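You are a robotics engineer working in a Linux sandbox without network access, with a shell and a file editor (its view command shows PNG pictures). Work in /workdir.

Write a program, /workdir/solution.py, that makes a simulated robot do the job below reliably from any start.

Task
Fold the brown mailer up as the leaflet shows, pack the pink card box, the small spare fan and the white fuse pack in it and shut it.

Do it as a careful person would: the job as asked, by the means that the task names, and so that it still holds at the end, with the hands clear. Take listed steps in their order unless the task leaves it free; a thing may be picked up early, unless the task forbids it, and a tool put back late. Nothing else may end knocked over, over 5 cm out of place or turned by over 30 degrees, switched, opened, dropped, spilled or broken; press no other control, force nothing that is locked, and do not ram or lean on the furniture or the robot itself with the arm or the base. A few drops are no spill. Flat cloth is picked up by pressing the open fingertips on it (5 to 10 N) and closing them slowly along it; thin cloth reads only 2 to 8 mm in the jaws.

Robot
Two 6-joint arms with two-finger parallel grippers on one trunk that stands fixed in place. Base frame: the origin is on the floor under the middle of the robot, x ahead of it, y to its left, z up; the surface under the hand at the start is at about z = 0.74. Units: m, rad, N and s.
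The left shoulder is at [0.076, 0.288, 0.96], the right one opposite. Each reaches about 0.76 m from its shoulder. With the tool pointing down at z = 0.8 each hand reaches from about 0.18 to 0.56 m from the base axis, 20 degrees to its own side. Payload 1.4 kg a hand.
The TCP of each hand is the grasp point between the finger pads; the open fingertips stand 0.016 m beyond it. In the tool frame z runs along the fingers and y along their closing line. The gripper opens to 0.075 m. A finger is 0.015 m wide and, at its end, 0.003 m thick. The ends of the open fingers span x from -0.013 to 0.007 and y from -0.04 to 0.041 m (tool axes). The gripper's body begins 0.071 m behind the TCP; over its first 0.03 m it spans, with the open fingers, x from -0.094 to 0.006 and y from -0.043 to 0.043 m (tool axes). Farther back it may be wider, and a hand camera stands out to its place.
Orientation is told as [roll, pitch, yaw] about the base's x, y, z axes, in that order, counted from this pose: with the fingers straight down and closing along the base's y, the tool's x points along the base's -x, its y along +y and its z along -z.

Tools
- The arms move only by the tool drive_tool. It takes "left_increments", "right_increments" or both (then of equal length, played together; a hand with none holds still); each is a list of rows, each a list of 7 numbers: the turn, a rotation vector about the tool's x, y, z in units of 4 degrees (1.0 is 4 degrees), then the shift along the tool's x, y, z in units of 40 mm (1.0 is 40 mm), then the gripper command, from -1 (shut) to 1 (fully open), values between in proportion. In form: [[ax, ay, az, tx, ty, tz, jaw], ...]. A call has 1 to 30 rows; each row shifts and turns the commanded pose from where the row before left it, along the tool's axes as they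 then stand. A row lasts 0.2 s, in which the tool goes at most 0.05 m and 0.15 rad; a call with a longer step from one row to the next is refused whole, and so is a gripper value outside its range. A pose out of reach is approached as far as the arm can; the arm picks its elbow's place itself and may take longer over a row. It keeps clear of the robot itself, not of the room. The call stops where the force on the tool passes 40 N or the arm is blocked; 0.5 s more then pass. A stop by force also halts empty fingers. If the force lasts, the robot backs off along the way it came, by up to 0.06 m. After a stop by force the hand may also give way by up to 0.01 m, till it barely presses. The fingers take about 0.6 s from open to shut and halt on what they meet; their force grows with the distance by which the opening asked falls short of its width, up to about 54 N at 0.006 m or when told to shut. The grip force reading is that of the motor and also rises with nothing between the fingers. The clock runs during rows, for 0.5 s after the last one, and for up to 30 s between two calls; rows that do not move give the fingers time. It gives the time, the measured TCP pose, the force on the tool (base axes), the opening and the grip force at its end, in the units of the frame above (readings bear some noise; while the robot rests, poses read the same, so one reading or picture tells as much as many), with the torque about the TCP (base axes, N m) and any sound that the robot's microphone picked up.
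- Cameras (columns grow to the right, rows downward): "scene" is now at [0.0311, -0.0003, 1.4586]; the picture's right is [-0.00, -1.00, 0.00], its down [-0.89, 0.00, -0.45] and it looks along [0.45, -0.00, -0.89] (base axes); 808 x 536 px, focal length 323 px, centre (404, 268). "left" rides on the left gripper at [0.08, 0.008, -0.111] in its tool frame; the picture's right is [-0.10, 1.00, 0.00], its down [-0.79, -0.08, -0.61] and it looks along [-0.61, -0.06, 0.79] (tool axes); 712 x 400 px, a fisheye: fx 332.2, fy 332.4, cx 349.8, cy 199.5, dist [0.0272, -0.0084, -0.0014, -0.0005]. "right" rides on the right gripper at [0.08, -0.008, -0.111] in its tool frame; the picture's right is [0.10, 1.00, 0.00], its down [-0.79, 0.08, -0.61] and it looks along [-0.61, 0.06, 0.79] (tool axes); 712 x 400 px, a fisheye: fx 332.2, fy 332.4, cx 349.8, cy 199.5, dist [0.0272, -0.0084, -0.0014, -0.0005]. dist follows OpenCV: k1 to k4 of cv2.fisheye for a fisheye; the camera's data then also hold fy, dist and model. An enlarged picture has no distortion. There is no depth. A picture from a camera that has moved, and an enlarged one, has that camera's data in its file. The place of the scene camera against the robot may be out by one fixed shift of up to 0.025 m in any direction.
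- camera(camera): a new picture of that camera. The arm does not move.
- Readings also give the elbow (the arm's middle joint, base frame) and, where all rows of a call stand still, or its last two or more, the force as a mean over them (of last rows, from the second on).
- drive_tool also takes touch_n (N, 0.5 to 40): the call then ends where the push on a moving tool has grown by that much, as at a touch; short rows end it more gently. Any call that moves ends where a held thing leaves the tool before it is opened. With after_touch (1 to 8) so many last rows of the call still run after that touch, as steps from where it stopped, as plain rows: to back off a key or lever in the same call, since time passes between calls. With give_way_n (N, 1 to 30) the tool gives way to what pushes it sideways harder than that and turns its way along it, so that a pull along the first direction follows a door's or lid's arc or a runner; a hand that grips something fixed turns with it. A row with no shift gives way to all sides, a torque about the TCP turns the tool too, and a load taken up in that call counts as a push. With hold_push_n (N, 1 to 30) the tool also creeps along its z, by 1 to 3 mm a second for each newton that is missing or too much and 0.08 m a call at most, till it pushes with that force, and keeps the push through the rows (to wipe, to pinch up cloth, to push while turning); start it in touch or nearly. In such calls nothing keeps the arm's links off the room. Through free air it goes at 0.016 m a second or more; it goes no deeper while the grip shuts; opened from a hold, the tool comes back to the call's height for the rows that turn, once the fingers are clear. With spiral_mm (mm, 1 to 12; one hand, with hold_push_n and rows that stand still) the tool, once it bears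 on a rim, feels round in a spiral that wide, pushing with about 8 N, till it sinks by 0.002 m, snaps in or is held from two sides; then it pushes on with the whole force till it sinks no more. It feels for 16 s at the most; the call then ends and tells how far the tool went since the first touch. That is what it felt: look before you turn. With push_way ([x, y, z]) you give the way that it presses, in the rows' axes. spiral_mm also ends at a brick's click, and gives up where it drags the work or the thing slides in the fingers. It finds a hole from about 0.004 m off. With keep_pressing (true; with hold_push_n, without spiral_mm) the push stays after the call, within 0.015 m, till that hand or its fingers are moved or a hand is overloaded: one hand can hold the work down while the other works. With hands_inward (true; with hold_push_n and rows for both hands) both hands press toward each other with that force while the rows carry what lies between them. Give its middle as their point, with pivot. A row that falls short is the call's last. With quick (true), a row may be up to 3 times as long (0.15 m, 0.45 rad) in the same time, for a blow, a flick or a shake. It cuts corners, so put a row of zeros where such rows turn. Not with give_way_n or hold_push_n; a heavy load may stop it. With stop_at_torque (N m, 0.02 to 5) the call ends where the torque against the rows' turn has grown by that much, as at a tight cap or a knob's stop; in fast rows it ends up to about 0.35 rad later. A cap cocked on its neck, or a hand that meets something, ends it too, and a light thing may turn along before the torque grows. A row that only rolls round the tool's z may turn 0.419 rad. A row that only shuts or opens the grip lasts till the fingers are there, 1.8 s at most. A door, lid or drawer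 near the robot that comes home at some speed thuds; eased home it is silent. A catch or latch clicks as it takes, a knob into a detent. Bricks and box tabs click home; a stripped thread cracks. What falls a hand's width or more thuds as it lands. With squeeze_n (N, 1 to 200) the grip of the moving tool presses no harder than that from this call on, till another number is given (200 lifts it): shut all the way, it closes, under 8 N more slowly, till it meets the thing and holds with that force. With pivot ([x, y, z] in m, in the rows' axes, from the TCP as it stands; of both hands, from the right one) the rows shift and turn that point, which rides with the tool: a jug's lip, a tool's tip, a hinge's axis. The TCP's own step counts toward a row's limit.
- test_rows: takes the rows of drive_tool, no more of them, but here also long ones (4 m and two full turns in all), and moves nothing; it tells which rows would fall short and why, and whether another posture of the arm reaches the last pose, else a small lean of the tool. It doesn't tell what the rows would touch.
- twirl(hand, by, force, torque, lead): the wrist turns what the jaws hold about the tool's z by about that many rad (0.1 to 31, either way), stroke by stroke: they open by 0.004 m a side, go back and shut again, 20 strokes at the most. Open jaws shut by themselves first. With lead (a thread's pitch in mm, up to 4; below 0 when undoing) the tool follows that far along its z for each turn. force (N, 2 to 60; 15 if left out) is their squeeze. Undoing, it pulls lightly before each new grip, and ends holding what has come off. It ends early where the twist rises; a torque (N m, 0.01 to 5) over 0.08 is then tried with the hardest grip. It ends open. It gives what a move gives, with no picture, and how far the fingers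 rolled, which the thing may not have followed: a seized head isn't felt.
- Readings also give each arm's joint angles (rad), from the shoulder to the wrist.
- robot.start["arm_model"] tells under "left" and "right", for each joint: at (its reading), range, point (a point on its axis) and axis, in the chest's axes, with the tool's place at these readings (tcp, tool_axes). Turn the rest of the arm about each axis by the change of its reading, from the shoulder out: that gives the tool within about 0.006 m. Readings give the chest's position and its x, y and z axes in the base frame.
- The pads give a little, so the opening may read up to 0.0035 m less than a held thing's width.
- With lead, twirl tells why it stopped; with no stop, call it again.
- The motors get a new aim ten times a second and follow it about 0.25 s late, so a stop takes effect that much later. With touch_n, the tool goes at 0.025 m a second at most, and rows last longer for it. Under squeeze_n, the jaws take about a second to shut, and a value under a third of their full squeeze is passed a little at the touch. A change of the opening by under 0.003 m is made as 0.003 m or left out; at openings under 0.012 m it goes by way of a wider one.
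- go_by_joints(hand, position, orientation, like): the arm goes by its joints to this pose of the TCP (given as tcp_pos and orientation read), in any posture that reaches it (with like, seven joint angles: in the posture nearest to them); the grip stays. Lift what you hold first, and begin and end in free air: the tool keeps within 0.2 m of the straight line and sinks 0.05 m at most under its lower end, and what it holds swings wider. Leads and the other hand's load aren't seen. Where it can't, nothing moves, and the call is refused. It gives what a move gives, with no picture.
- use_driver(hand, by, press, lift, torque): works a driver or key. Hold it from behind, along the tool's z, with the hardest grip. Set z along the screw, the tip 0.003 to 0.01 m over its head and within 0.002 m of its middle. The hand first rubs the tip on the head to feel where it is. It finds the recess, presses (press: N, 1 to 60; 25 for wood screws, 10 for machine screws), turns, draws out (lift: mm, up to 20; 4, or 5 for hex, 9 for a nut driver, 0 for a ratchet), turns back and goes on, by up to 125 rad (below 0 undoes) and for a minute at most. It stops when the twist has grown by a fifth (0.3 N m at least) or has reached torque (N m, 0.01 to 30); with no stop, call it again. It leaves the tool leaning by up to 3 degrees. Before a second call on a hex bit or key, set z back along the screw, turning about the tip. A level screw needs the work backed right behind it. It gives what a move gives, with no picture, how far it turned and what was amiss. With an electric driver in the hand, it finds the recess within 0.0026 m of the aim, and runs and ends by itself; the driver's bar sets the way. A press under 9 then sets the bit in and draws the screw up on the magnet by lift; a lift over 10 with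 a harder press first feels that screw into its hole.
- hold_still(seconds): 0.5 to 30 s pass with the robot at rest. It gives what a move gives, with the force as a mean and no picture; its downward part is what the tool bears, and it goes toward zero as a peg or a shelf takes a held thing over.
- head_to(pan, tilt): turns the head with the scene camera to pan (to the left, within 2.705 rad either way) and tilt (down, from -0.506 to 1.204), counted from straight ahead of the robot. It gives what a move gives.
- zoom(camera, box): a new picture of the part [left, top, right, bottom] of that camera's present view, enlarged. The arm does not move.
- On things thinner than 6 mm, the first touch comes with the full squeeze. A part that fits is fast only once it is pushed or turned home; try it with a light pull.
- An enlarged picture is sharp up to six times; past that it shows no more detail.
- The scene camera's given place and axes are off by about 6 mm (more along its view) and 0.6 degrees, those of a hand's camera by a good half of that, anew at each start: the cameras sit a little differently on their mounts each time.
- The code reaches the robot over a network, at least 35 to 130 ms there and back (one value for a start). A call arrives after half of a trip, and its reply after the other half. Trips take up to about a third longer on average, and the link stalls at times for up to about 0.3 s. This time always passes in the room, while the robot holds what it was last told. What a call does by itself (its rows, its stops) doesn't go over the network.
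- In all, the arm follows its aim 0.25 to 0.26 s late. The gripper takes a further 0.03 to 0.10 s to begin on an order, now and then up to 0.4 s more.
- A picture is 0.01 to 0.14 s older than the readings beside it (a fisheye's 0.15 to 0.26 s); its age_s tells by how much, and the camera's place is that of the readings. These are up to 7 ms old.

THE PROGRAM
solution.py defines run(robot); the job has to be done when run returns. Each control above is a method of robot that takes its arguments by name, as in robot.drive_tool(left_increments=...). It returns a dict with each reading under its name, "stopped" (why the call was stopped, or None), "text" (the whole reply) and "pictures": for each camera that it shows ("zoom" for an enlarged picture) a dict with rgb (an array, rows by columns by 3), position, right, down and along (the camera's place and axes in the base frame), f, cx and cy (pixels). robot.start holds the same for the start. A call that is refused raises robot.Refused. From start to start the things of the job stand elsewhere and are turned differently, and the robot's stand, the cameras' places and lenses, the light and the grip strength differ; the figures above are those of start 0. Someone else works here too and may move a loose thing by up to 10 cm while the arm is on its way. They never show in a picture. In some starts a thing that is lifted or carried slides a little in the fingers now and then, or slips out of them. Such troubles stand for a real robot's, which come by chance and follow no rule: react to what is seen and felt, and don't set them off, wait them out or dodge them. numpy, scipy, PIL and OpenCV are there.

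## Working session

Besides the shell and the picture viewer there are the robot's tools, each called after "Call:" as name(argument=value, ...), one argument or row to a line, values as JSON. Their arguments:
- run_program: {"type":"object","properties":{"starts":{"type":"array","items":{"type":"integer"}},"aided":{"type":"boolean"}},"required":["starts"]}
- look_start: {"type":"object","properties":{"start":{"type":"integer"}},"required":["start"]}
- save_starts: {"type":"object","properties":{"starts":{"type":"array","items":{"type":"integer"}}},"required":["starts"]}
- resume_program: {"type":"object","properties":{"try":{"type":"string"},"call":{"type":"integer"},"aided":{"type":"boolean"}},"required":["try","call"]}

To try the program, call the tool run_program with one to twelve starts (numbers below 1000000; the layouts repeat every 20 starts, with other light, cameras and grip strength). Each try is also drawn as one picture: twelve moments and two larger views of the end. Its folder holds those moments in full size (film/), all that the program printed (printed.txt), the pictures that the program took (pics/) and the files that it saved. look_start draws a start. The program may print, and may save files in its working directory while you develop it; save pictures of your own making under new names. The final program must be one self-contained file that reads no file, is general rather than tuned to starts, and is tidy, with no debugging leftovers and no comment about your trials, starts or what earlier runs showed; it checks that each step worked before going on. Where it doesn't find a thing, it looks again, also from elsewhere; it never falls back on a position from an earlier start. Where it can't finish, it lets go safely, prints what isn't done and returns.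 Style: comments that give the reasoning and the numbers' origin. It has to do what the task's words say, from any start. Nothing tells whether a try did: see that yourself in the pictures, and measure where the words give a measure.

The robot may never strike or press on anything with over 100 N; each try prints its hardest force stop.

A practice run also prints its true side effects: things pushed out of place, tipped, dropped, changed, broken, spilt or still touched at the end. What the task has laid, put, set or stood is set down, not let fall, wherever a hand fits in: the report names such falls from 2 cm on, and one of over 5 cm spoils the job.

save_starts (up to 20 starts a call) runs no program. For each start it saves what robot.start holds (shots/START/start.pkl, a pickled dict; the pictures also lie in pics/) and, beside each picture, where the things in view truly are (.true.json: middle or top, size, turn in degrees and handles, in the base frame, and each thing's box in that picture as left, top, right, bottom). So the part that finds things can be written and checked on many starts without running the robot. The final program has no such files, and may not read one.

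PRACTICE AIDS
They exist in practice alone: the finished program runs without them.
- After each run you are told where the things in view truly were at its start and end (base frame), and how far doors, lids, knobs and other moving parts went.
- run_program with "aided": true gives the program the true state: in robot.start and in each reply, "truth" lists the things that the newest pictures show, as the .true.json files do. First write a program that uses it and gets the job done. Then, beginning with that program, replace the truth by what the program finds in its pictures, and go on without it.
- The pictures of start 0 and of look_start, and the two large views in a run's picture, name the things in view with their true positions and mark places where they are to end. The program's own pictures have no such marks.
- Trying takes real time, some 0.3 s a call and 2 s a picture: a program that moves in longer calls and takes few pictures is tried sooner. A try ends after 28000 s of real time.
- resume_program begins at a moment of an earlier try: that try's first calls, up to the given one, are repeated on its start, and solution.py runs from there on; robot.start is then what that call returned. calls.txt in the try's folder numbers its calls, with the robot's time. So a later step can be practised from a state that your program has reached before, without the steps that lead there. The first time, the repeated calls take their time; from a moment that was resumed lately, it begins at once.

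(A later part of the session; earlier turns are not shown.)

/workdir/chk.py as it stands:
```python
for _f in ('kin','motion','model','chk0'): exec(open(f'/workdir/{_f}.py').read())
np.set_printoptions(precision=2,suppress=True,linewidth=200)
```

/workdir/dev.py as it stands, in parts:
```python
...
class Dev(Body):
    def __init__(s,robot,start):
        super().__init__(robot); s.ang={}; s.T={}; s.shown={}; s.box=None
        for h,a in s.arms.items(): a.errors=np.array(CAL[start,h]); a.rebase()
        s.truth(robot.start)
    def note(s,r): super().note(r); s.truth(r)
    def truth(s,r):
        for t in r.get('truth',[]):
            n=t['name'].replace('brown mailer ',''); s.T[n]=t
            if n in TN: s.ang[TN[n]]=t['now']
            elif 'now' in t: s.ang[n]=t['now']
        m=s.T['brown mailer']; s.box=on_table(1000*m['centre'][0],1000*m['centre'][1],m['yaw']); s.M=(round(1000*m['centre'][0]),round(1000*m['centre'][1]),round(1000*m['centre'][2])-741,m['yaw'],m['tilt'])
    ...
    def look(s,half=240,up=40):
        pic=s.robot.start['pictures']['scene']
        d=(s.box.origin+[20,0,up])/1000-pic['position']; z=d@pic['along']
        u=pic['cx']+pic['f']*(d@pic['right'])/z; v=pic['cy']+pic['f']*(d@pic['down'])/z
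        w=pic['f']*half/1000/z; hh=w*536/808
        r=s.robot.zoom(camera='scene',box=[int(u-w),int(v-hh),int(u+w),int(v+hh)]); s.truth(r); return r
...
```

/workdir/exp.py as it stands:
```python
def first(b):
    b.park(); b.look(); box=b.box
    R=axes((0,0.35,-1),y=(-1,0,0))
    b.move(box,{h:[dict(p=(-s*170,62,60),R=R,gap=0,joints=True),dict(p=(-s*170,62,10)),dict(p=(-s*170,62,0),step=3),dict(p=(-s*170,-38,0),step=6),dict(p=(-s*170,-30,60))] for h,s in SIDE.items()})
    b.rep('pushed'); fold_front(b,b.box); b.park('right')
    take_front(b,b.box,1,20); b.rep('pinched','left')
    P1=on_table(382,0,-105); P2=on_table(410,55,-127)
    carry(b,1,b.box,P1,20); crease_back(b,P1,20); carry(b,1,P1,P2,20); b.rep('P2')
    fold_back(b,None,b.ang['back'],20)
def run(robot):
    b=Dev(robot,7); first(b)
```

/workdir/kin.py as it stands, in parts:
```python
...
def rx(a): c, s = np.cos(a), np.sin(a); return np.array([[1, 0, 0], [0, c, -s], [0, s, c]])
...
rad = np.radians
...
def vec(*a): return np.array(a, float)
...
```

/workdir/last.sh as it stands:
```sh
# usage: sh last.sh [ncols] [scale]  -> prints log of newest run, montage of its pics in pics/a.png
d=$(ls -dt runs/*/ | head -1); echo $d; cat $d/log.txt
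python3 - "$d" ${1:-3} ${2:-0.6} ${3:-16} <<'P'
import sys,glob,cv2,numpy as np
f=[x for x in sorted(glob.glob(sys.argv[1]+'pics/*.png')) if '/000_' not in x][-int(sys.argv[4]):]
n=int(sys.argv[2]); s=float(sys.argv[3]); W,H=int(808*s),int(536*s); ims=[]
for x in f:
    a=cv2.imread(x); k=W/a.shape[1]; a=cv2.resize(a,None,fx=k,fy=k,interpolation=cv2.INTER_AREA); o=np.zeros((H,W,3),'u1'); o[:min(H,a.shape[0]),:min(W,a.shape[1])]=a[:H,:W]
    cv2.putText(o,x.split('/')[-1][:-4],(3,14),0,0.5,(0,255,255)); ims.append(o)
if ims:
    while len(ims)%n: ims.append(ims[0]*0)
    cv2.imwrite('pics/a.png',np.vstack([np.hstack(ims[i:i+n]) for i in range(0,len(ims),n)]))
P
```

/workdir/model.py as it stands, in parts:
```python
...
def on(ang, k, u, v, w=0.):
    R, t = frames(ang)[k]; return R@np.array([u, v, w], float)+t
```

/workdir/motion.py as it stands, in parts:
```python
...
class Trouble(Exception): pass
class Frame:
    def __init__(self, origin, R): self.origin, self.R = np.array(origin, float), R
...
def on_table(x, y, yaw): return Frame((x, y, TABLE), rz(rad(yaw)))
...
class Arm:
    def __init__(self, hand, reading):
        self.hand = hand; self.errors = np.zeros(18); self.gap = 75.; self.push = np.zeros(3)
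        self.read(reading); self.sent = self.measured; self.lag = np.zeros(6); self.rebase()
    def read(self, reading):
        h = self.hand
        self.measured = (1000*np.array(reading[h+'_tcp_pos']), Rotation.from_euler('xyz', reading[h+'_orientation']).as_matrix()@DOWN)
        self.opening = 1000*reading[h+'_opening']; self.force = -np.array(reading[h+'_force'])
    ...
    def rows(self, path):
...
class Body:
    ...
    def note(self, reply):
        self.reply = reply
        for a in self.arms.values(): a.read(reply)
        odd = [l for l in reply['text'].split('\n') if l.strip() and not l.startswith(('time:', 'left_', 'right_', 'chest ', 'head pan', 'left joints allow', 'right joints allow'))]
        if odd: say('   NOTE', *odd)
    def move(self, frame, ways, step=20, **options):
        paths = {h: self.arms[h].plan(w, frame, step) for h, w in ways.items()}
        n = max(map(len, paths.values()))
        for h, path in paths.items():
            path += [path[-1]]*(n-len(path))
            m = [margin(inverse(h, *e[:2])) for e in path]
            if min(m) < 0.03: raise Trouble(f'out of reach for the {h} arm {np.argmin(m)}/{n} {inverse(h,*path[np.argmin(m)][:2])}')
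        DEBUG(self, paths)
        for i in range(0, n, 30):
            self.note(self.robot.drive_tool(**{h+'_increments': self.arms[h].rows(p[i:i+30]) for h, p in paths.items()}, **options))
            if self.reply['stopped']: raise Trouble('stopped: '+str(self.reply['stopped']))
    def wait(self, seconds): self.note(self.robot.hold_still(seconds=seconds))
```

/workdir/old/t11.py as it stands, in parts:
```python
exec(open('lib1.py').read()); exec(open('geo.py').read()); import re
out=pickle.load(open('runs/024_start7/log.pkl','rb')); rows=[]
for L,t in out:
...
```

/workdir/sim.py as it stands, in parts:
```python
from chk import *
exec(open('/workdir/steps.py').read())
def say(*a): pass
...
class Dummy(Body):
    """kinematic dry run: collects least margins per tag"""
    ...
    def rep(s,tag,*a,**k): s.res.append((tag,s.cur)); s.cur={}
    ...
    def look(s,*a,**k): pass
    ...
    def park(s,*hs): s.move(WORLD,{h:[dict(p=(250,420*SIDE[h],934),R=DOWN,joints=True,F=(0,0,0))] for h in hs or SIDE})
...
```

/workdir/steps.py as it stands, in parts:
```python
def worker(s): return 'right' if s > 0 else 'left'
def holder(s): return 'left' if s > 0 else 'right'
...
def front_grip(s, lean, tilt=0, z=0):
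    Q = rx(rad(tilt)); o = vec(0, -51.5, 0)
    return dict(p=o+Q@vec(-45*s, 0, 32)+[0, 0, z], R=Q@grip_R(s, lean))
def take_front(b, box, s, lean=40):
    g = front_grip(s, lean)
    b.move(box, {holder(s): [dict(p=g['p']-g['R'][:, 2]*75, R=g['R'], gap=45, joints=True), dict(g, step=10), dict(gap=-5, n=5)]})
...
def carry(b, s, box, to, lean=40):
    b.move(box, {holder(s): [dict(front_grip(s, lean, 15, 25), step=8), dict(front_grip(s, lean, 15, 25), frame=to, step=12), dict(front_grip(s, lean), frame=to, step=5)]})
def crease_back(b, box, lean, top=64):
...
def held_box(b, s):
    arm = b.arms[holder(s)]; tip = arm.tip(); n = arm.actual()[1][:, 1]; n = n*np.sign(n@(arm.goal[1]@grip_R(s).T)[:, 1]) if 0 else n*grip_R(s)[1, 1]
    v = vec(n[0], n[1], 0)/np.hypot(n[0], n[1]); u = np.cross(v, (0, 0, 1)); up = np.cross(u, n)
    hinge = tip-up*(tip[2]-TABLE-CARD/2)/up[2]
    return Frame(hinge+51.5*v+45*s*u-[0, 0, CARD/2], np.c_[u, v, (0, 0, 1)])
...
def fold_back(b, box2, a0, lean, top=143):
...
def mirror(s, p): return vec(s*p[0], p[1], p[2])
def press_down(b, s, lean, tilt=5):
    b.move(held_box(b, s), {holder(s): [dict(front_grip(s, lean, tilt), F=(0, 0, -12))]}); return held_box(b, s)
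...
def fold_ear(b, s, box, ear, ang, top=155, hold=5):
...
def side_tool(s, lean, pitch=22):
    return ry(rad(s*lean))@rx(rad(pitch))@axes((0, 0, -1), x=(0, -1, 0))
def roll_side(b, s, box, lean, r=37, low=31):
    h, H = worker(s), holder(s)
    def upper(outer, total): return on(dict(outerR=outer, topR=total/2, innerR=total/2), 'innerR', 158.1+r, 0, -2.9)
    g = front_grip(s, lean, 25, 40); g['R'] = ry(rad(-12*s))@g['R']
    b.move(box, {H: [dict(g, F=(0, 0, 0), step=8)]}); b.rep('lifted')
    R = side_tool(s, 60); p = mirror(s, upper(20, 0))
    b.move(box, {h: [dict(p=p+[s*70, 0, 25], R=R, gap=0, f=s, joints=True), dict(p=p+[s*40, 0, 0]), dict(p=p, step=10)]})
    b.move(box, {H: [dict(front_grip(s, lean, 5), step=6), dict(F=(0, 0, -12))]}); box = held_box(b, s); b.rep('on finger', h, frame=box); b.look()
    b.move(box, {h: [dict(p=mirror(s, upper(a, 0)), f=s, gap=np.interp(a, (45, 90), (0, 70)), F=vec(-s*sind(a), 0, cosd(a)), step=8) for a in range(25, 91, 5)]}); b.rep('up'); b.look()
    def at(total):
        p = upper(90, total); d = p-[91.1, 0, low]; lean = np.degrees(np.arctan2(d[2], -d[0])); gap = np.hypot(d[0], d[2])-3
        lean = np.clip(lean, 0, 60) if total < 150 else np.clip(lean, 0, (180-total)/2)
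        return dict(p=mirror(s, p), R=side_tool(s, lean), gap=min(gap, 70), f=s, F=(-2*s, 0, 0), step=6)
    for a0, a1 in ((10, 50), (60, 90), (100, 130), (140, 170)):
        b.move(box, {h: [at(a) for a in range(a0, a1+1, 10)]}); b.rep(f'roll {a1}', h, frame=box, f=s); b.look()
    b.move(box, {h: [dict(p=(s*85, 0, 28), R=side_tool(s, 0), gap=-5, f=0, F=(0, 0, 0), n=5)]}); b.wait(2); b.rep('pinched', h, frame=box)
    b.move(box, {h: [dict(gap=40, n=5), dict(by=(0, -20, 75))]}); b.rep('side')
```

```bash
cd /workdir; cat >> dev.py <<'E'
    def mark(s,name):
        s.wait(0.5); say('MARK',name,s.reply['time'])
        pickle.dump(({h:a.__dict__ for h,a in s.arms.items()},s.ang,s.T,s.robot.start['pictures']['scene'] if not hasattr(s,'scene') else s.scene),open(f'ck_{name}.pkl','wb'))
def resumed(robot,start):
    import base64
    A,ang,T,scene=pickle.loads(base64.b64decode(CK)); s=Dev.__new__(Dev); Body.__init__(s,robot); s.ang,s.T,s.shown,s.scene=ang,T,{},scene
    for h,a in s.arms.items(): a.__dict__.update(A[h])
    s.truth(robot.start); return s
E
sed -i "s/pic=s.robot.start\['pictures'\]\['scene'\]/pic=s.scene/; s/s.truth(robot.start)$/s.truth(robot.start); s.scene={k:v for k,v in robot.start['pictures']['scene'].items() if k!='rgb'}/; s/s.robot.start\['pictures'\]\['scene'\] if not hasattr(s,'scene') else s.scene/s.scene/" dev.py
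cat > mk.sh <<'E'
# sh mk.sh [run-number mark]  -> builds solution.py; with a mark embeds that checkpoint and prints the call to resume from
cat kin.py motion.py model.py chk0.py dev.py steps.py exp.py > solution.py
if [ -n "$2" ]; then d=$(ls -d runs/$1_*); echo "CK='$(base64 -w0 $d/ck_$2.pkl)'" >> solution.py
python3 - $d $2 <<'P'
import sys
d,m=sys.argv[1:]; t=[float(l.split()[2]) for l in open(d+'/log.txt') if l.startswith('MARK '+m+' ')][0]
print(d,min(((abs(float(l.split()[1])-t),l.strip()) for l in open(d+'/calls.txt') if 'hold_still' in l))[1])
P
fi
E
python3 - <<'E'
s=open('/workdir/exp.py').read()
s=s[:s.index('def run')].replace("fold_back(b,None,b.ang['back'],20)","fold_back(b,None,b.ang['back'],20,148)")+'''def ears(b,s,box,lean=20):
    box=press_down(b,s,lean); b.look(); b.rep('down'); ang=dict(front=85,back=b.ang['back'],lid=-22)
    fold_ear(b,s,box,'bear',ang); b.look(); fold_ear(b,s,box,'fear',ang); b.look(); b.rep('ears'); return box
def run(robot):
    b=Dev(robot,7); first(b)
    P3=on_table(450,30,-100); carry(b,1,held_box(b,1),P3,20); b.mark('walls')
    box=ears(b,1,P3); b.mark('earsR')
    roll_side(b,1,box,20); b.park('right'); b.look(); b.mark('sideR')
'''
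open('/workdir/exp.py','w').write(s)
s=open('/workdir/steps.py').read()
s=s.replace("b.move(box, {holder(s): [dict(front_grip(s, lean, 15, 25), step=8),","b.move(box, {holder(s): [dict(front_grip(s, lean, 15, 25), F=(0, 0, 0), step=8),")
open('/workdir/steps.py','w').write(s)
E
cat > d2.py <<'E'
from sim import *
W=on_table(390,-28,-90); b=Dummy(2); lean=20; take_front(b,W,1,lean); P1=on_table(382,0,-105); P2=on_table(410,55,-127)
carry(b,1,W,P2,lean); b.rep('P2');  fold_back(b,None,25,lean,148)
print([(t,k,round(v)) for t,c in b.res for k,v in c.items() if v<13])
E
python3 d2.py; sh mk.sh; python3 -c "import solution"; grep -n "s.scene" dev.py
```

```text
[]
19:        s.truth(robot.start); s.scene={k:v for k,v in robot.start['pictures']['scene'].items() if k!='rgb'}
33:        pic=s.scene
43:        pickle.dump(({h:a.__dict__ for h,a in s.arms.items()},s.ang,s.T,s.scene),open(f'ck_{name}.pkl','wb'))
46:    A,ang,T,scene=pickle.loads(base64.b64decode(CK)); s=Dev.__new__(Dev); Body.__init__(s,robot); s.ang,s.T,s.shown,s.scene=ang,T,{},scene
```

Call:
run_program(
  starts=[7],
  aided=true,
)

```text
start 7: the program crashed; ended at 231 s after 70 calls; force stops 0; side effects: spares box front is still touched; spares box right side is still touched; spares box right inner is still touched; picture: runs/033_start7/film.png
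truly, at the start (base frame, m): brown mailer middle [0.471, -0.017, 0.741], turned -84.0 degrees; pink card box middle [0.396, -0.326, 0.748], turned 34.0 degrees; brown mailer inside top [0.475, -0.017, 0.743], turned -84.0 degrees; small spare fan middle [0.555, 0.193, 0.748], turned 56.0 degrees; white fuse pack middle [0.508, -0.331, 0.748], turned 91.0 degrees; brown mailer right front ear middle [0.401, -0.132, 0.741], turned to -0.0 degrees (shut 90.0, open 0.0); brown mailer right inner wall middle [0.49, -0.205, 0.741], turned to -0.0 degrees (shut 90.0, open 0.0); brown mailer right wall top middle [0.487, -0.171, 0.741], turned to -0.0 degrees (shut 90.0, open 0.0); brown mailer right outer wall middle [0.483, -0.136, 0.741], turned to -0.0 degrees (shut 90.0, open 0.0); brown mailer front wall middle [0.389, -0.026, 0.741], turned to 0.0 degrees (shut 90.0, open 0.0); brown mailer right back ear middle [0.563, -0.116, 0.741], turned to 0.0 degrees (shut 90.0, open 0.0); brown mailer left inner wall middle [0.451, 0.171, 0.741], turned to -0.0 degrees (shut 90.0, open 0.0); brown mailer left front ear middle [0.379, 0.082, 0.741], turned to -0.0 degrees (shut 90.0, open 0.0); brown mailer back wall middle [0.554, -0.008, 0.741], turned to -0.0 degrees (shut 90.0, open 0.0); brown mailer left wall top middle [0.455, 0.137, 0.741], turned to -0.0 degrees (shut 90.0, open 0.0); brown mailer right lid wing middle [0.645, -0.1, 0.741], turned to 0.0 degrees (shut 90.0, open 0.0)
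truly, at the end (base frame, m): brown mailer middle [0.44, 0.028, 0.742], turned -101.0 degrees; pink card box middle [0.396, -0.326, 0.748], turned 34.0 degrees; brown mailer inside top [0.444, 0.027, 0.743], turned -101.0 degrees; small spare fan middle [0.59, 0.184, 0.748], turned 56.0 degrees; white fuse pack middle [0.508, -0.331, 0.748], turned 91.0 degrees; brown mailer right inner wall middle [0.425, -0.048, 0.777], turned to 105.0 degrees (shut 90.0, open 0.0); brown mailer right outer wall middle [0.423, -0.059, 0.773], turned to 89.7 degrees (shut 90.0, open 0.0); brown mailer right wall top middle [0.424, -0.056, 0.806], turned to 65.6 degrees (shut 90.0, open 0.0); brown mailer right front ear middle [0.393, -0.049, 0.773], turned to 90.4 degrees (shut 90.0, open 0.0); brown mailer right back ear middle [0.467, -0.064, 0.778], turned to 90.1 degrees (shut 90.0, open 0.0); brown mailer left front ear middle [0.406, 0.144, 0.771], turned to -0.8 degrees (shut 90.0, open 0.0); brown mailer front wall middle [0.386, 0.038, 0.773], turned to 84.9 degrees (shut 90.0, open 0.0); brown mailer left outer wall middle [0.462, 0.146, 0.742], turned to 0.8 degrees (shut 90.0, open 0.0); brown mailer back wall middle [0.503, 0.016, 0.77], turned to 65.2 degrees (shut 90.0, open 0.0); brown mailer left wall top middle [0.469, 0.18, 0.743], turned to 1.1 degrees (shut 90.0, open 0.0); brown mailer right lid wing middle [0.532, -0.091, 0.834], turned to 0.4 degrees (shut 90.0, open 0.0)
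truly, parts that move: brown mailer right front ear turns from 90 (shut) to 0 (open) degrees: -0 at the start, -1.8 to 154.6 on the way, 90.4 at the end; brown mailer right inner wall turns from 90 (shut) to 0 (open) degrees: -0 at the start, -1.3 to 105 on the way, 105 at the end; brown mailer right wall top turns from 90 (shut) to 0 (open) degrees: -0 at the start, -1.2 to 71.6 on the way, 65.6 at the end; brown mailer right outer wall turns from 90 (shut) to 0 (open) degrees: -0 at the start, -0.9 to 91.4 on the way, 89.7 at the end; brown mailer front wall turns from 90 (shut) to 0 (open) degrees: 0 at the start, 0 to 135.3 on the way, 84.9 at the end; brown mailer right back ear turns from 90 (shut) to 0 (open) degrees: 0 at the start, -10.3 to 153.3 on the way, 90.1 at the end; brown mailer left inner wall turns from 90 (shut) to 0 (open) degrees: -0 at the start, -0 to 0.1 on the way, 0.1 at the end; brown mailer left front ear turns from 90 (shut) to 0 (open) degrees: -0 at the start, -1.8 to -0 on the way, -0.8 at the end
Traceback (most recent call last):
  File "solution.py", line 392, in run
    roll_side(b,1,box,20); b.park('right'); b.look(); b.mark('sideR')
    ~~~~~~~~~^^^^^^^^^^^^
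  File "solution.py", line 373, in roll_side
    b.move(box, {h: [at(a) for a in range(a0, a1+1, 10)]}); b.rep(f'roll {a1}', h, frame=box, f=s); b.look()
    ~~~~~~^^^^^^^^^^^^^^^^^^^^^^^^^^^^^^^^^^^^^^^^^^^^^^^^
  File "solution.py", line 127, in move
    if self.reply['stopped']: raise Trouble('stopped: '+str(self.reply['stopped']))
                              ^^^^^^^^^^^^^^^^^^^^^^^^^^^^^^^^^^^^^^^^^^^^^^^^^^^^^
<run_path>.Trouble: stopped: stopped in row 8 (right hand): the held thing left the tool; the commanded pose is now the measured one
```

```bash
cd /workdir; sh last.sh 4 0.6 12 | tail -32
```

```text
P2 M=(400,52,4,-127.0,2) back=27 outerL=1
lid pinched r[62,164,57] g2 F[0,-3,0] M=(399,53,1,-128.0,0) front=77 back=26
back 45 f1.0 lag3 M=(399,53,0,-128.0,0) back=42 lid=1
back 62 f1.4 lag4 back=55 lid=2
back 80 f2.0 lag5 back=72 lid=3
back 98 f2.7 lag6 M=(398,53,0,-128.0,0) back=88 lid=2
back 110 f3.4 lag9 back=96 lid=-3
back 122 f4.4 lag10 back=106 lid=-9
back 134 f5.6 lag4 back=124 lid=-26
back 148 f6.1 lag4 bearR=-4 back=139 outerL=0 bearL=-4 lid=-36
back 148 f6.6 lag3 bearR=-7 back=140 bearL=-7 lid=-37
back 148 f6.9 lag2 bearR=-8 bearL=-8 lid=-38
held r[64,-13,101] g2 F[-4,-1,-11] M=(398,54,0,-128.0,0) bearR=-10 back=141 bearL=-10
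released M=(399,54,0,-127.0,0) outerR=0 bearR=-1 back=80 bearL=-1 lid=-21
MARK walls 158.4
down M=(443,24,1,-101.0,0) front=84 back=73 outerL=1 lid=-20
bear top r[57,40,28] g0 F[-1,2,-3] M=(443,24,0,-101.0,0) bearR=153 back=65
held 
bear M=(443,24,1,-101.0,0) bearR=89
fear top r[56,-35,27] g0 F[-2,0,0] M=(444,25,0,-101.0,0) fearR=154
held M=(443,25,0,-101.0,0) fearR=155
fear fearR=90
ears 
MARK earsR 206.4
lifted M=(434,23,42,-101.0,14) front=57 topL=2 outerL=2
on finger r[193,4,31] g0 F[-1,-1,0] M=(439,27,1,-101.0,0) innerR=8 topR=8 outerR=15 front=85 back=66 topL=1 outerL=1
up innerR=5 topR=6 outerR=89
roll 50 r[59,1,97] g70 F[-3,1,-3] M=(439,27,0,-101.0,0) fearR=103 innerR=13 topR=39 outerR=91 bearR=92
roll 90 r[51,3,71] g56 F[-4,0,-1] M=(439,28,0,-101.0,0) fearR=105 innerR=32 topR=59 bearR=94
roll 130 r[56,3,47] g38 F[-6,3,-3] M=(440,28,0,-101.0,0) fearR=98 innerR=59 topR=72 bearR=96 back=65
   TIGHT hands,stand,table [  6. 109.  98.]
   NOTE stopped in row 8 (right hand): the held thing left the tool; the commanded pose is now the measured one
```

View /workdir/pics/a.png

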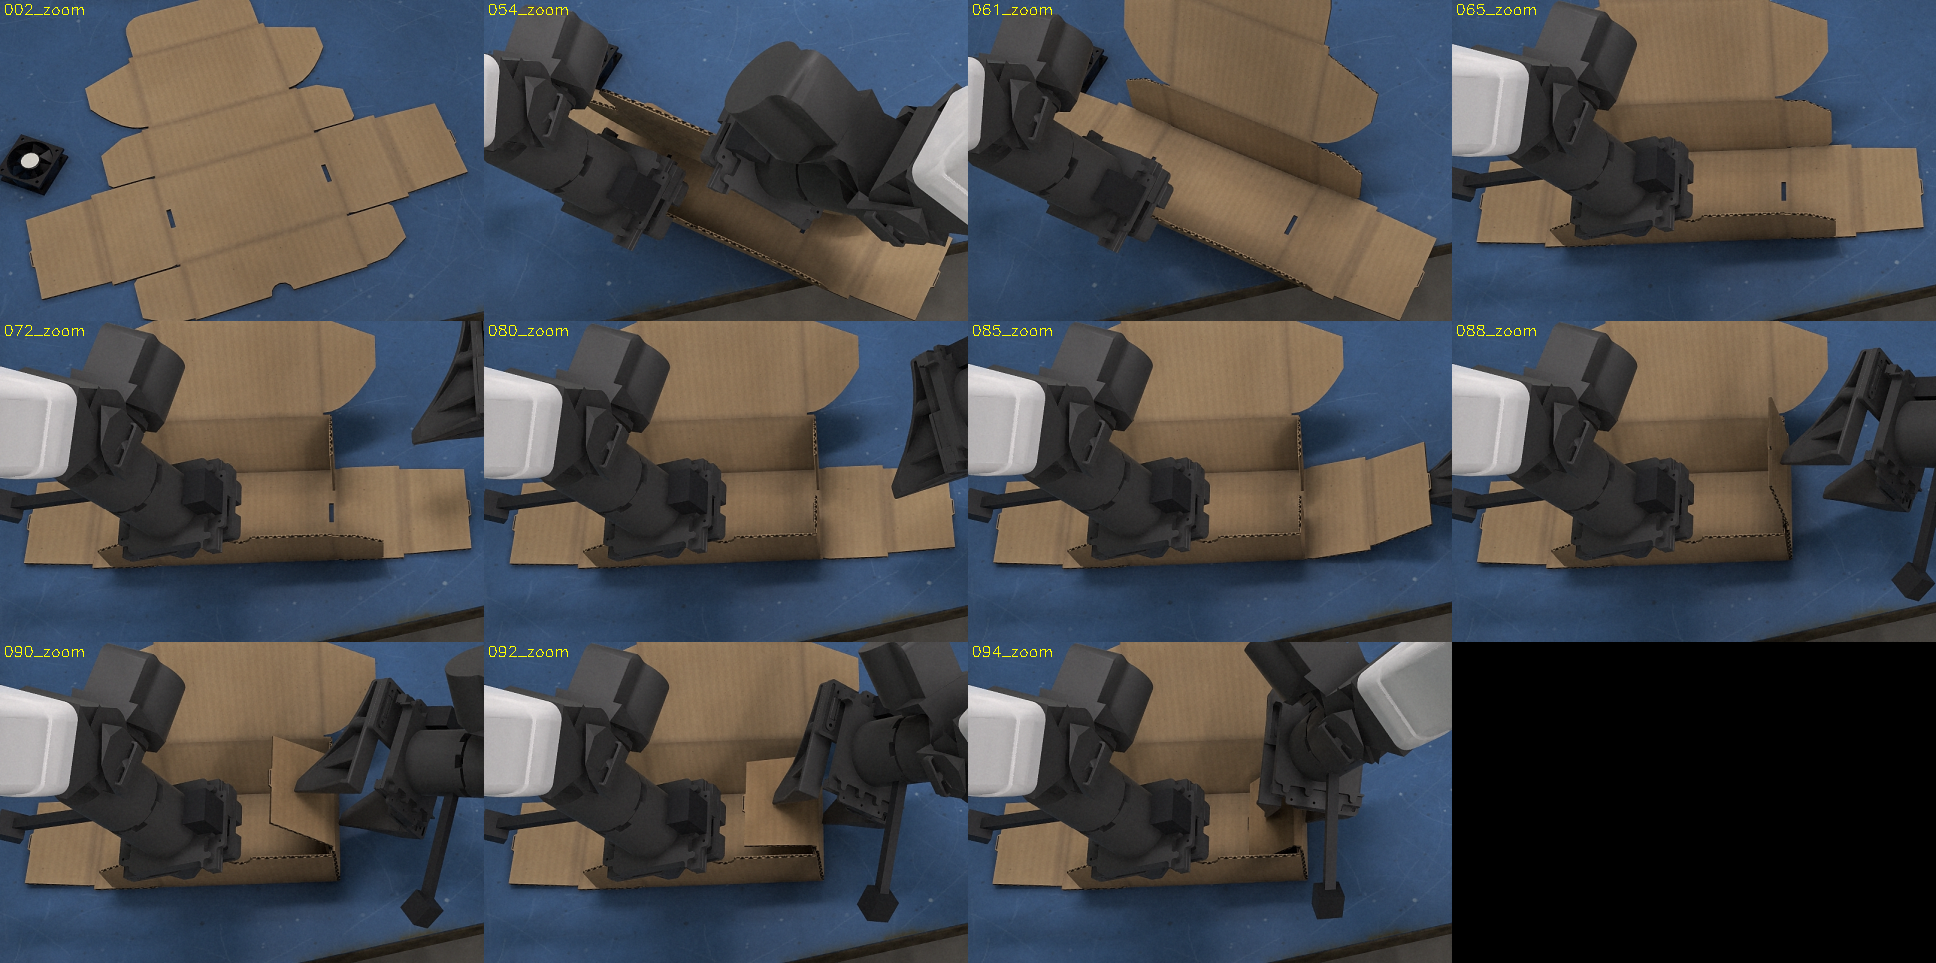

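```bash
cd /workdir
python3 - <<'E'
s=open('/workdir/motion.py').read()
old=s[s.index("        for i in range(0, n, 30):"):s.index("    def wait")]
new='''        i = 0
        while i < n:
            self.note(self.robot.drive_tool(**{h+'_increments': self.arms[h].rows(p[i:i+30]) for h, p in paths.items()}, **options))
            why = self.reply['stopped']
            if not why: i += 30; continue
            for h in paths: a = self.arms[h]; a.sent = a.measured
            if 'left the tool' not in why: raise Trouble('stopped: '+why)
            i += int(re.search(r'row (\\d+)', why)[1])-1
            for h, p in paths.items(): p.insert(i, p[max(i-1, 0)])
            n += 1
'''
s=s.replace(old,new); open('/workdir/motion.py','w').write(s)
s=open('/workdir/kin.py').read(); open('/workdir/kin.py','w').write('import re\n'+s)
s=open('/workdir/exp.py').read()
s=s[:s.index('def run')]+'''def run(robot):
    b=resumed(robot,7); box=held_box(b,1)
    roll_side(b,1,box,20); b.park('right'); b.look(); b.wait(5); b.rep('end'); b.mark('sideR')
'''
open('/workdir/exp.py','w').write(s)
E
sh mk.sh 033 earsR
```

```text
runs/033_start7 57 206.4 s hold_still
```

```bash
cd /workdir; sed -i "s/b.rep(f'roll {a1}', h, frame=box, f=s); b.look()/b.rep(f'roll {a1}', h, H, frame=box, f=s)/; s/b.rep('pinched', h, frame=box)/b.rep('pinched', h, H, frame=box)/; s/b.rep('on finger', h, frame=box); b.look()/b.rep('on finger', h, frame=box)/; s/b.rep('up'); b.look()/b.rep('up')/" steps.py; sh mk.sh 033 earsR
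```

```text
runs/033_start7 57 206.4 s hold_still
```

Call:
resume_program(
  try="033_start7",
  call=57,
  aided=true,
)

```text
start 7: the program ran to its end; ended at 250 s after 16 calls; force stops 0; side effects: spares box front is still touched; picture: runs/034_start7/film.png
truly, at the start (base frame, m): brown mailer middle [0.471, -0.017, 0.741], turned -84.0 degrees; pink card box middle [0.396, -0.326, 0.748], turned 34.0 degrees; brown mailer inside top [0.475, -0.017, 0.743], turned -84.0 degrees; small spare fan middle [0.555, 0.193, 0.748], turned 56.0 degrees; white fuse pack middle [0.508, -0.331, 0.748], turned 91.0 degrees; brown mailer right front ear middle [0.401, -0.132, 0.741], turned to -0.0 degrees (shut 90.0, open 0.0); brown mailer right inner wall middle [0.49, -0.205, 0.741], turned to -0.0 degrees (shut 90.0, open 0.0); brown mailer right wall top middle [0.487, -0.171, 0.741], turned to -0.0 degrees (shut 90.0, open 0.0); brown mailer right outer wall middle [0.483, -0.136, 0.741], turned to -0.0 degrees (shut 90.0, open 0.0); brown mailer front wall middle [0.389, -0.026, 0.741], turned to 0.0 degrees (shut 90.0, open 0.0); brown mailer right back ear middle [0.563, -0.116, 0.741], turned to 0.0 degrees (shut 90.0, open 0.0); brown mailer left inner wall middle [0.451, 0.171, 0.741], turned to -0.0 degrees (shut 90.0, open 0.0); brown mailer left front ear middle [0.379, 0.082, 0.741], turned to -0.0 degrees (shut 90.0, open 0.0); brown mailer back wall middle [0.554, -0.008, 0.741], turned to -0.0 degrees (shut 90.0, open 0.0); brown mailer left wall top middle [0.455, 0.137, 0.741], turned to -0.0 degrees (shut 90.0, open 0.0); brown mailer right lid wing middle [0.645, -0.1, 0.741], turned to 0.0 degrees (shut 90.0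, open 0.0)
truly, at the end (base frame, m): brown mailer middle [0.438, 0.029, 0.742], turned -101.0 degrees; pink card box middle [0.396, -0.326, 0.748], turned 34.0 degrees; brown mailer inside top [0.442, 0.029, 0.743], turned -101.0 degrees; small spare fan middle [0.59, 0.184, 0.748], turned 56.0 degrees; white fuse pack middle [0.508, -0.331, 0.748], turned 91.0 degrees; brown mailer left front ear middle [0.405, 0.145, 0.771], turned to -0.8 degrees (shut 90.0, open 0.0); brown mailer front wall middle [0.385, 0.04, 0.773], turned to 85.2 degrees (shut 90.0, open 0.0); brown mailer left outer wall middle [0.461, 0.147, 0.742], turned to 0.7 degrees (shut 90.0, open 0.0); brown mailer left wall top middle [0.468, 0.181, 0.742], turned to 1.1 degrees (shut 90.0, open 0.0); brown mailer left back ear middle [0.522, 0.123, 0.769], turned to -1.0 degrees (shut 90.0, open 0.0); brown mailer back wall middle [0.502, 0.017, 0.77], turned to 65.2 degrees (shut 90.0, open 0.0); brown mailer right front ear middle [0.392, -0.048, 0.773], turned to 89.4 degrees (shut 90.0, open 0.0); brown mailer left inner wall middle [0.474, 0.215, 0.744], turned to 1.2 degrees (shut 90.0, open 0.0); brown mailer right inner wall middle [0.42, -0.069, 0.81], turned to 67.8 degrees (shut 90.0, open 0.0); brown mailer right outer wall middle [0.418, -0.077, 0.766], turned to 51.4 degrees (shut 90.0, open 0.0); brown mailer right back ear middle [0.465, -0.065, 0.778], turned to 82.9 degrees (shut 90.0, open 0.0)
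truly, parts that move: brown mailer right front ear turns from 90 (shut) to 0 (open) degrees: -0 at the start, -1.8 to 154.6 on the way, 89.4 at the end; brown mailer right inner wall turns from 90 (shut) to 0 (open) degrees: -0 at the start, -1.2 to 119.2 on the way, 67.8 at the end; brown mailer right wall top turns from 90 (shut) to 0 (open) degrees: -0 at the start, -1.2 to 71.3 on the way, 37 at the end; brown mailer right outer wall turns from 90 (shut) to 0 (open) degrees: -0 at the start, -0.8 to 91.4 on the way, 51.4 at the end; brown mailer front wall turns from 90 (shut) to 0 (open) degrees: 0 at the start, 0 to 135.3 on the way, 85.2 at the end; brown mailer right back ear turns from 90 (shut) to 0 (open) degrees: 0 at the start, -10.3 to 153.3 on the way, 82.9 at the end; brown mailer left inner wall turns from 90 (shut) to 0 (open) degrees: -0 at the start, -0 to 1.2 on the way, 1.2 at the end; brown mailer left front ear turns from 90 (shut) to 0 (open) degrees: -0 at the start, -1.8 to -0 on the way, -0.8 at the end
```

```bash
cd /workdir; sh last.sh 1 1 1 | tail -32
```

```text
runs/034_start7/
lifted M=(433,25,42,-101.0,14) fearR=90 front=58 bearR=89 back=65 topL=2 outerL=2 bearL=-1 lid=-20
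on finger r[194,4,31] g0 F[-2,1,-2] M=(439,29,1,-101.0,0) innerR=8 topR=8 outerR=15 front=85 fearL=-1 back=66 topL=1 outerL=1
up innerR=5 topR=6 outerR=90
roll 50 r[59,1,98] g70 F[-5,1,-3] l[-45,-51,26] g2 F[0,2,-12] M=(439,29,0,-101.0,0) fearR=102 innerR=13 topR=38 outerR=91 bearR=92
roll 90 r[52,4,72] g56 F[-5,-1,1] l[-45,-51,26] g2 F[0,1,-12] fearR=105 innerR=33 topR=58 bearR=94
roll 130 r[56,4,47] g38 F[-7,3,-4] l[-45,-51,26] g2 F[1,0,-11] fearR=100 innerR=58 topR=71 bearR=96 back=65
   TIGHT hands,stand,table [  6. 108.  98.]
   NOTE stopped in row 8 (right hand): the held thing left the tool; the commanded pose is now the measured one
   NOTE right hand out of reach, approached as far as the arm can: row 1 (row 1: the arm would meet the other arm; short by 0.013 m and 0.052 rad)
roll 170 r[75,4,34] g17 F[0,-1,-2] l[-44,-48,28] g2 F[0,0,-2] M=(439,30,0,-101.0,0) fearR=90 innerR=105 topR=62 outerR=90 bearR=91
   TIGHT hands,stand,table [  6. 111. 101.]
pinched r[92,6,34] g8 F[3,-3,-3] l[-45,-51,28] g2 F[1,0,0] M=(439,30,1,-101.0,0) innerR=119 topR=60 bearR=90
side M=(438,29,1,-101.0,0) fearR=89 innerR=68 topR=37 outerR=51 bearR=83
end innerL=1
MARK sideR 249.9
```

View /workdir/pics/a.png

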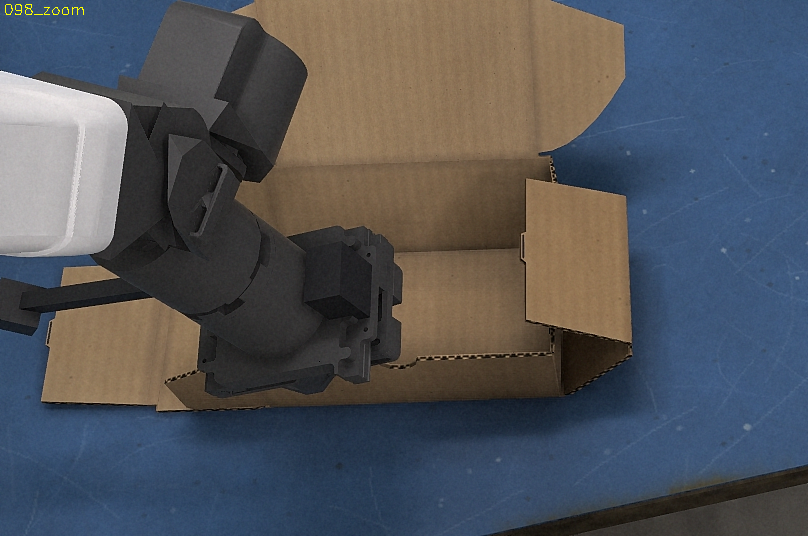

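```bash
cd /workdir; python3 - <<'E'
s=open('/workdir/motion.py').read()
old=s[s.index("            for h in paths: a = self.arms[h]; a.sent = a.measured"):s.index("    def wait")]
new='''            for a in self.arms.values(): a.sent = a.measured
            if 'left the tool' not in why: raise Trouble('stopped: '+why)
            i += int(re.search(r'row (\\d+)', why)[1])-1
            at = {h: paths[h][max(i-1, 0)] if h in paths else (*a.goal, a.gap, a.push, 0) for h, a in self.arms.items()}
            self.note(self.robot.drive_tool(**{h+'_increments': self.arms[h].rows([(p, R, gap, F*k, f) for k in np.linspace(0, 1, 7)]) for h, (p, R, gap, F, f) in at.items()}))
'''
s=s.replace(old,new); open('/workdir/motion.py','w').write(s)
s=open('/workdir/steps.py').read()
s=s.replace("vec(-45*s, 0, 32)","vec(-GRIP_U*s, 0, 32)").replace("+45*s*u","+GRIP_U*s*u").replace("def worker(s)","GRIP_U = 55\ndef worker(s)")
old=s[s.index("    b.move(box, {h: [dict(p=(s*85, 0, 28)"):]
new='''    b.move(box, {h: [dict(p=(s*85, 0, 32), R=side_tool(s, 0), gap=-5, f=0, F=(0, 0, 0), n=5)]}, squeeze_n=6); b.wait(1); b.rep('pinched', h, H, frame=box)
    for k in (8, 14, 20):
        b.move(box, {h: [dict(p=(s*85, 0, 24), F=(0, 0, -k))]}); b.rep('slid', h, H, frame=box)
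    b.move(box, {h: [dict(F=(0, 0, -3))]}, squeeze_n=200); b.wait(1); b.rep('hard', h, H, frame=box)
    b.move(box, {h: [dict(F=(0, 0, 0)), dict(gap=40, n=5), dict(by=(0, -20, 75))]}); b.rep('side')
def right_back_wall(b, s, box, back):
    def at(a): return dict(p=mirror(s, on(dict(back=a, bearR=90), 'bearR', 85+30, 51.5+32)), R=rx(rad(a-75))@side_tool(s, 0, 15), step=6)
    g = at(back); h = worker(s)
    b.move(box, {h: [dict(p=g['p']-60*g['R'][:, 2], R=g['R'], gap=36, joints=True), dict(g, step=10), dict(gap=-5, n=5)]}, squeeze_n=8)
    b.move(box, {h: [at(a) for a in np.linspace(back, 96, 5)]}); b.rep('upright', h, frame=box)
    b.move(box, {h: [dict(gap=36, n=4), dict(by=(0, -25, 60))]}, squeeze_n=200); b.rep('righted')
'''
s=s.replace(old,new); open('/workdir/steps.py','w').write(s)
s=open('/workdir/exp.py').read()
s=s[:s.index('def run')]+'''def run(robot):
    b=resumed(robot,7); box=b.box
    b.move(box,{'left':[dict(F=(0,0,0)),dict(gap=25,n=4),dict(front_grip(1,28),step=5),dict(gap=-5,n=4)]}); box=press_down(b,1,28)
    right_back_wall(b,1,box,66)
    roll_side(b,1,box,28); b.park('right'); b.look(); b.wait(5); b.rep('end'); b.mark('sideR')
'''
open('/workdir/exp.py','w').write(s)
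E
cat > d1.py <<'E'
from sim import *
lean=28
for pose in ((440,28,-101),):
    b=Dummy(3); P3=on_table(*pose); take_front(b,P3,1,lean); b.rep('x'); b.res=[]
    box=press_down(b,1,lean); b.rep('P3'); right_back_wall(b,1,box,66); roll_side(b,1,box,lean); b.park('right'); b.rep('park')
    print(pose,[(t,k,round(v)) for t,c in b.res for k,v in c.items() if v<25])
E
python3 d1.py; sh mk.sh 033 earsR
```

```text
(440, 28, -101) [('P3', 'jr', 19), ('upright', 'jr', 20), ('park', 'jr', 19)]
runs/033_start7 57 206.4 s hold_still
```

Call:
resume_program(
  try="033_start7",
  call=57,
  aided=true,
)

```text
start 7: the program ran to its end; ended at 279 s after 27 calls; force stops 0; side effects: spares box front is still touched; picture: runs/035_start7/film.png
truly, at the start (base frame, m): brown mailer middle [0.471, -0.017, 0.741], turned -84.0 degrees; pink card box middle [0.396, -0.326, 0.748], turned 34.0 degrees; brown mailer inside top [0.475, -0.017, 0.743], turned -84.0 degrees; small spare fan middle [0.555, 0.193, 0.748], turned 56.0 degrees; white fuse pack middle [0.508, -0.331, 0.748], turned 91.0 degrees; brown mailer right front ear middle [0.401, -0.132, 0.741], turned to -0.0 degrees (shut 90.0, open 0.0); brown mailer right inner wall middle [0.49, -0.205, 0.741], turned to -0.0 degrees (shut 90.0, open 0.0); brown mailer right wall top middle [0.487, -0.171, 0.741], turned to -0.0 degrees (shut 90.0, open 0.0); brown mailer right outer wall middle [0.483, -0.136, 0.741], turned to -0.0 degrees (shut 90.0, open 0.0); brown mailer front wall middle [0.389, -0.026, 0.741], turned to 0.0 degrees (shut 90.0, open 0.0); brown mailer right back ear middle [0.563, -0.116, 0.741], turned to 0.0 degrees (shut 90.0, open 0.0); brown mailer left inner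 wall middle [0.451, 0.171, 0.741], turned to -0.0 degrees (shut 90.0, open 0.0); brown mailer left front ear middle [0.379, 0.082, 0.741], turned to -0.0 degrees (shut 90.0, open 0.0); brown mailer back wall middle [0.554, -0.008, 0.741], turned to -0.0 degrees (shut 90.0, open 0.0); brown mailer left wall top middle [0.455, 0.137, 0.741], turned to -0.0 degrees (shut 90.0, open 0.0); brown mailer right lid wing middle [0.645, -0.1, 0.741], turned to 0.0 degrees (shut 90.0, open 0.0)
truly, at the end (base frame, m): brown mailer middle [0.46, 0.026, 0.742], turned -99.0 degrees; pink card box middle [0.396, -0.326, 0.748], turned 34.0 degrees; brown mailer inside top [0.464, 0.026, 0.744], turned -99.0 degrees; small spare fan middle [0.59, 0.184, 0.748], turned 56.0 degrees; white fuse pack middle [0.508, -0.331, 0.748], turned 91.0 degrees; brown mailer left front ear middle [0.421, 0.141, 0.773], turned to -0.3 degrees (shut 90.0, open 0.0); brown mailer front wall middle [0.405, 0.034, 0.773], turned to 81.7 degrees (shut 90.0, open 0.0); brown mailer left outer wall middle [0.478, 0.145, 0.743], turned to 0.4 degrees (shut 90.0, open 0.0); brown mailer left wall top middle [0.483, 0.179, 0.744], turned to 1.1 degrees (shut 90.0, open 0.0); brown mailer left back ear middle [0.535, 0.123, 0.772], turned to -1.0 degrees (shut 90.0, open 0.0); brown mailer back wall middle [0.519, 0.017, 0.773], turned to 74.8 degrees (shut 90.0, open 0.0); brown mailer left inner wall middle [0.488, 0.213, 0.746], turned to 1.2 degrees (shut 90.0, open 0.0); brown mailer right front ear middle [0.404, -0.069, 0.773], turned to 41.7 degrees (shut 90.0, open 0.0); brown mailer left lid wing middle [0.57, 0.11, 0.845], turned to 0.2 degrees (shut 90.0, open 0.0); brown mailer right back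 ear middle [0.484, -0.064, 0.776], turned to 89.1 degrees (shut 90.0, open 0.0); brown mailer lid middle [0.555, 0.011, 0.844], turned to -19.5 degrees (shut 90.0, open 0.0)
truly, parts that move: brown mailer right front ear turns from 90 (shut) to 0 (open) degrees: -0 at the start, -0 to 90.4 on the way, 41.7 at the end; brown mailer right inner wall turns from 90 (shut) to 0 (open) degrees: -0 at the start, -0 to 1.1 on the way, 0.9 at the end; brown mailer right wall top turns from 90 (shut) to 0 (open) degrees: -0 at the start, -0.1 to 1.4 on the way, 0.8 at the end; brown mailer right outer wall turns from 90 (shut) to 0 (open) degrees: -0 at the start, -0 to 3.4 on the way, 1.1 at the end; brown mailer front wall turns from 90 (shut) to 0 (open) degrees: 0 at the start, 0 to 89.7 on the way, 81.7 at the end; brown mailer right back ear turns from 90 (shut) to 0 (open) degrees: 0 at the start, 0 to 89.6 on the way, 89.1 at the end; brown mailer left inner wall turns from 90 (shut) to 0 (open) degrees: -0 at the start, -0 to 1.2 on the way, 1.2 at the end; brown mailer left front ear turns from 90 (shut) to 0 (open) degrees: -0 at the start, -1.2 to -0 on the way, -0.3 at the end
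```

```bash
cd /workdir; sh last.sh 1 1 1 | tail -32
```

```text
runs/035_start7/
upright r[85,20,31] g3 F[2,-3,-1] M=(441,25,1,-102.0,1) fearR=90 front=85 bearR=90 fearL=-1 back=93 bearL=-1 lid=-20
righted M=(441,26,0,-102.0,0) front=84 bearR=89 back=80
lifted M=(433,24,42,-102.0,14) front=58 fearL=0 back=78 topL=2 outerL=2
   NOTE stopped in row 9 (right hand): the held thing left the tool; the commanded pose is now the measured one
on finger r[191,-25,31] g0 F[0,0,-2] M=(463,27,4,-98.0,2) fearR=58 innerR=1 topR=1 outerR=2 front=81 innerL=1 back=75 topL=1 outerL=0
up M=(463,27,3,-98.0,2)
roll 50 r[55,3,106] g70 F[-1,1,-2] l[-55,-53,32] g2 F[1,-3,-8] fearR=71
roll 90 r[40,6,81] g58 F[0,-1,3] l[-55,-53,31] g2 F[2,-3,-8] M=(462,27,3,-98.0,2) fearR=78
roll 130 r[38,7,58] g38 F[-2,2,0] l[-55,-53,31] g2 F[2,-1,-8] M=(462,27,3,-99.0,1) fearR=88
roll 170 r[57,2,33] g16 F[-4,3,0] l[-55,-54,31] g2 F[2,-4,-8] M=(462,27,3,-98.0,1) fearR=76
pinched r[87,-1,27] g0 F[2,-2,1] l[-55,-57,30] g2 F[1,-4,-7] M=(461,27,2,-98.0,1) fearR=64 front=82
slid r[100,-17,5] g0 F[1,1,-3] l[-55,-57,30] g2 F[2,-3,-8] M=(461,26,2,-99.0,1) fearR=17 outerR=1
slid r[100,-17,4] g0 F[1,-2,-10] l[-55,-57,30] g2 F[2,-2,-9] 
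slid r[101,-19,3] g0 F[0,0,-17] l[-55,-57,30] g2 F[1,-2,-6] M=(461,26,2,-98.0,1)
hard r[93,-5,12] g0 F[1,1,1] l[-55,-57,29] g2 F[1,-2,-8] M=(461,26,2,-99.0,1) fearR=38
side fearR=42
end M=(460,26,1,-99.0,1)
MARK sideR 278.9
```

View /workdir/runs/035_start7/film.png

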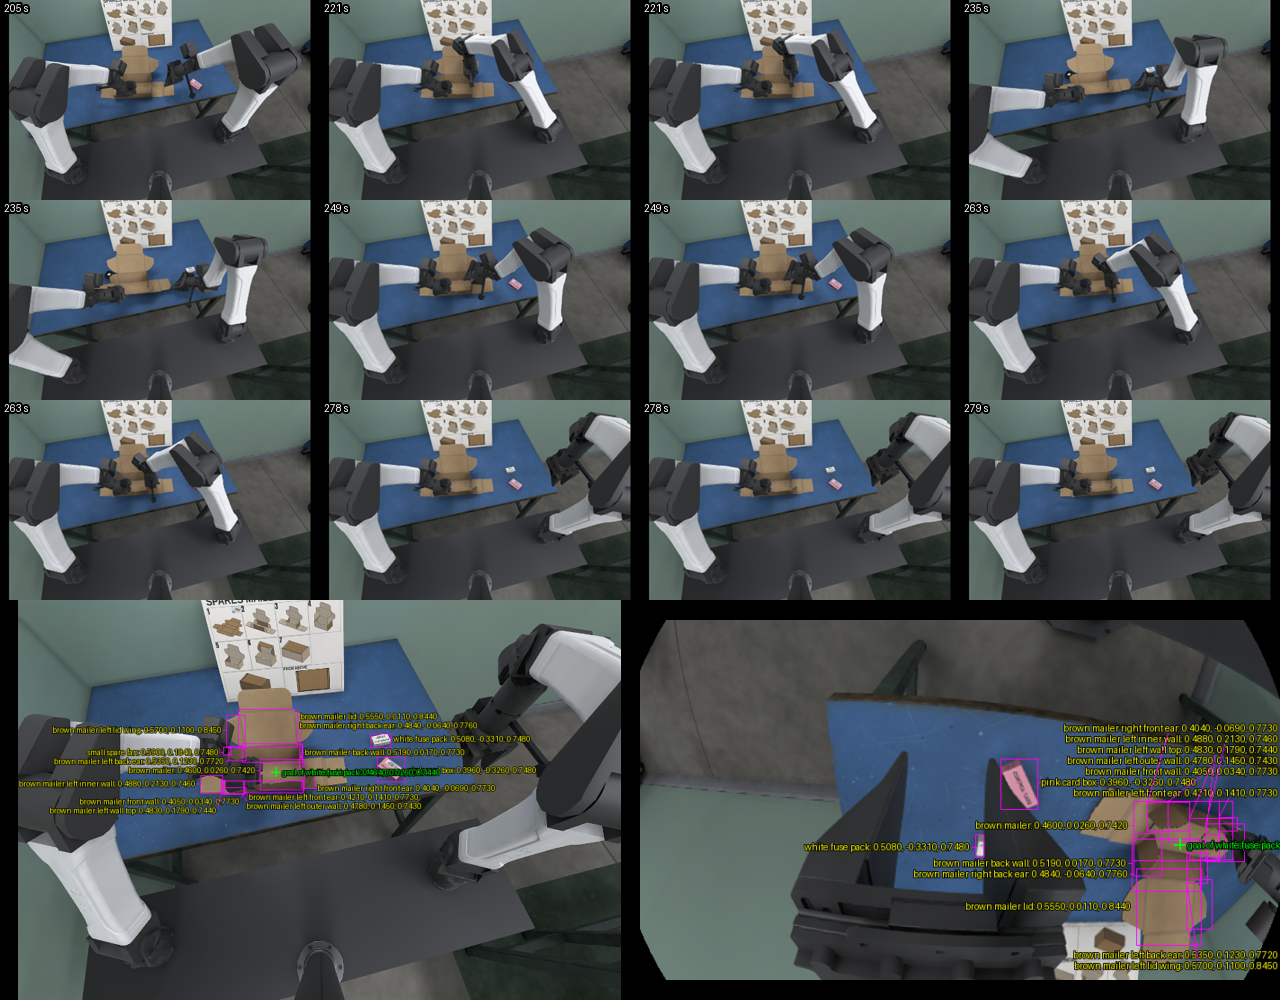

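```bash
cd /workdir; cat runs/035*/calls.txt | tail -28 | head -16
```

```text
57 206.4 s hold_still
58 210.8 s drive_tool
59 212.4 s drive_tool
60 220.6 s drive_tool
61 223.0 s drive_tool
62 225.4 s drive_tool
63 227.0 s drive_tool
64 229.2 s drive_tool
65 231.2 s drive_tool
66 235.2 s drive_tool
67 238.2 s drive_tool
68 244.7 s drive_tool
69 247.2 s drive_tool
70 249.4 s drive_tool
71 251.6 s drive_tool
72 253.8 s drive_tool
```

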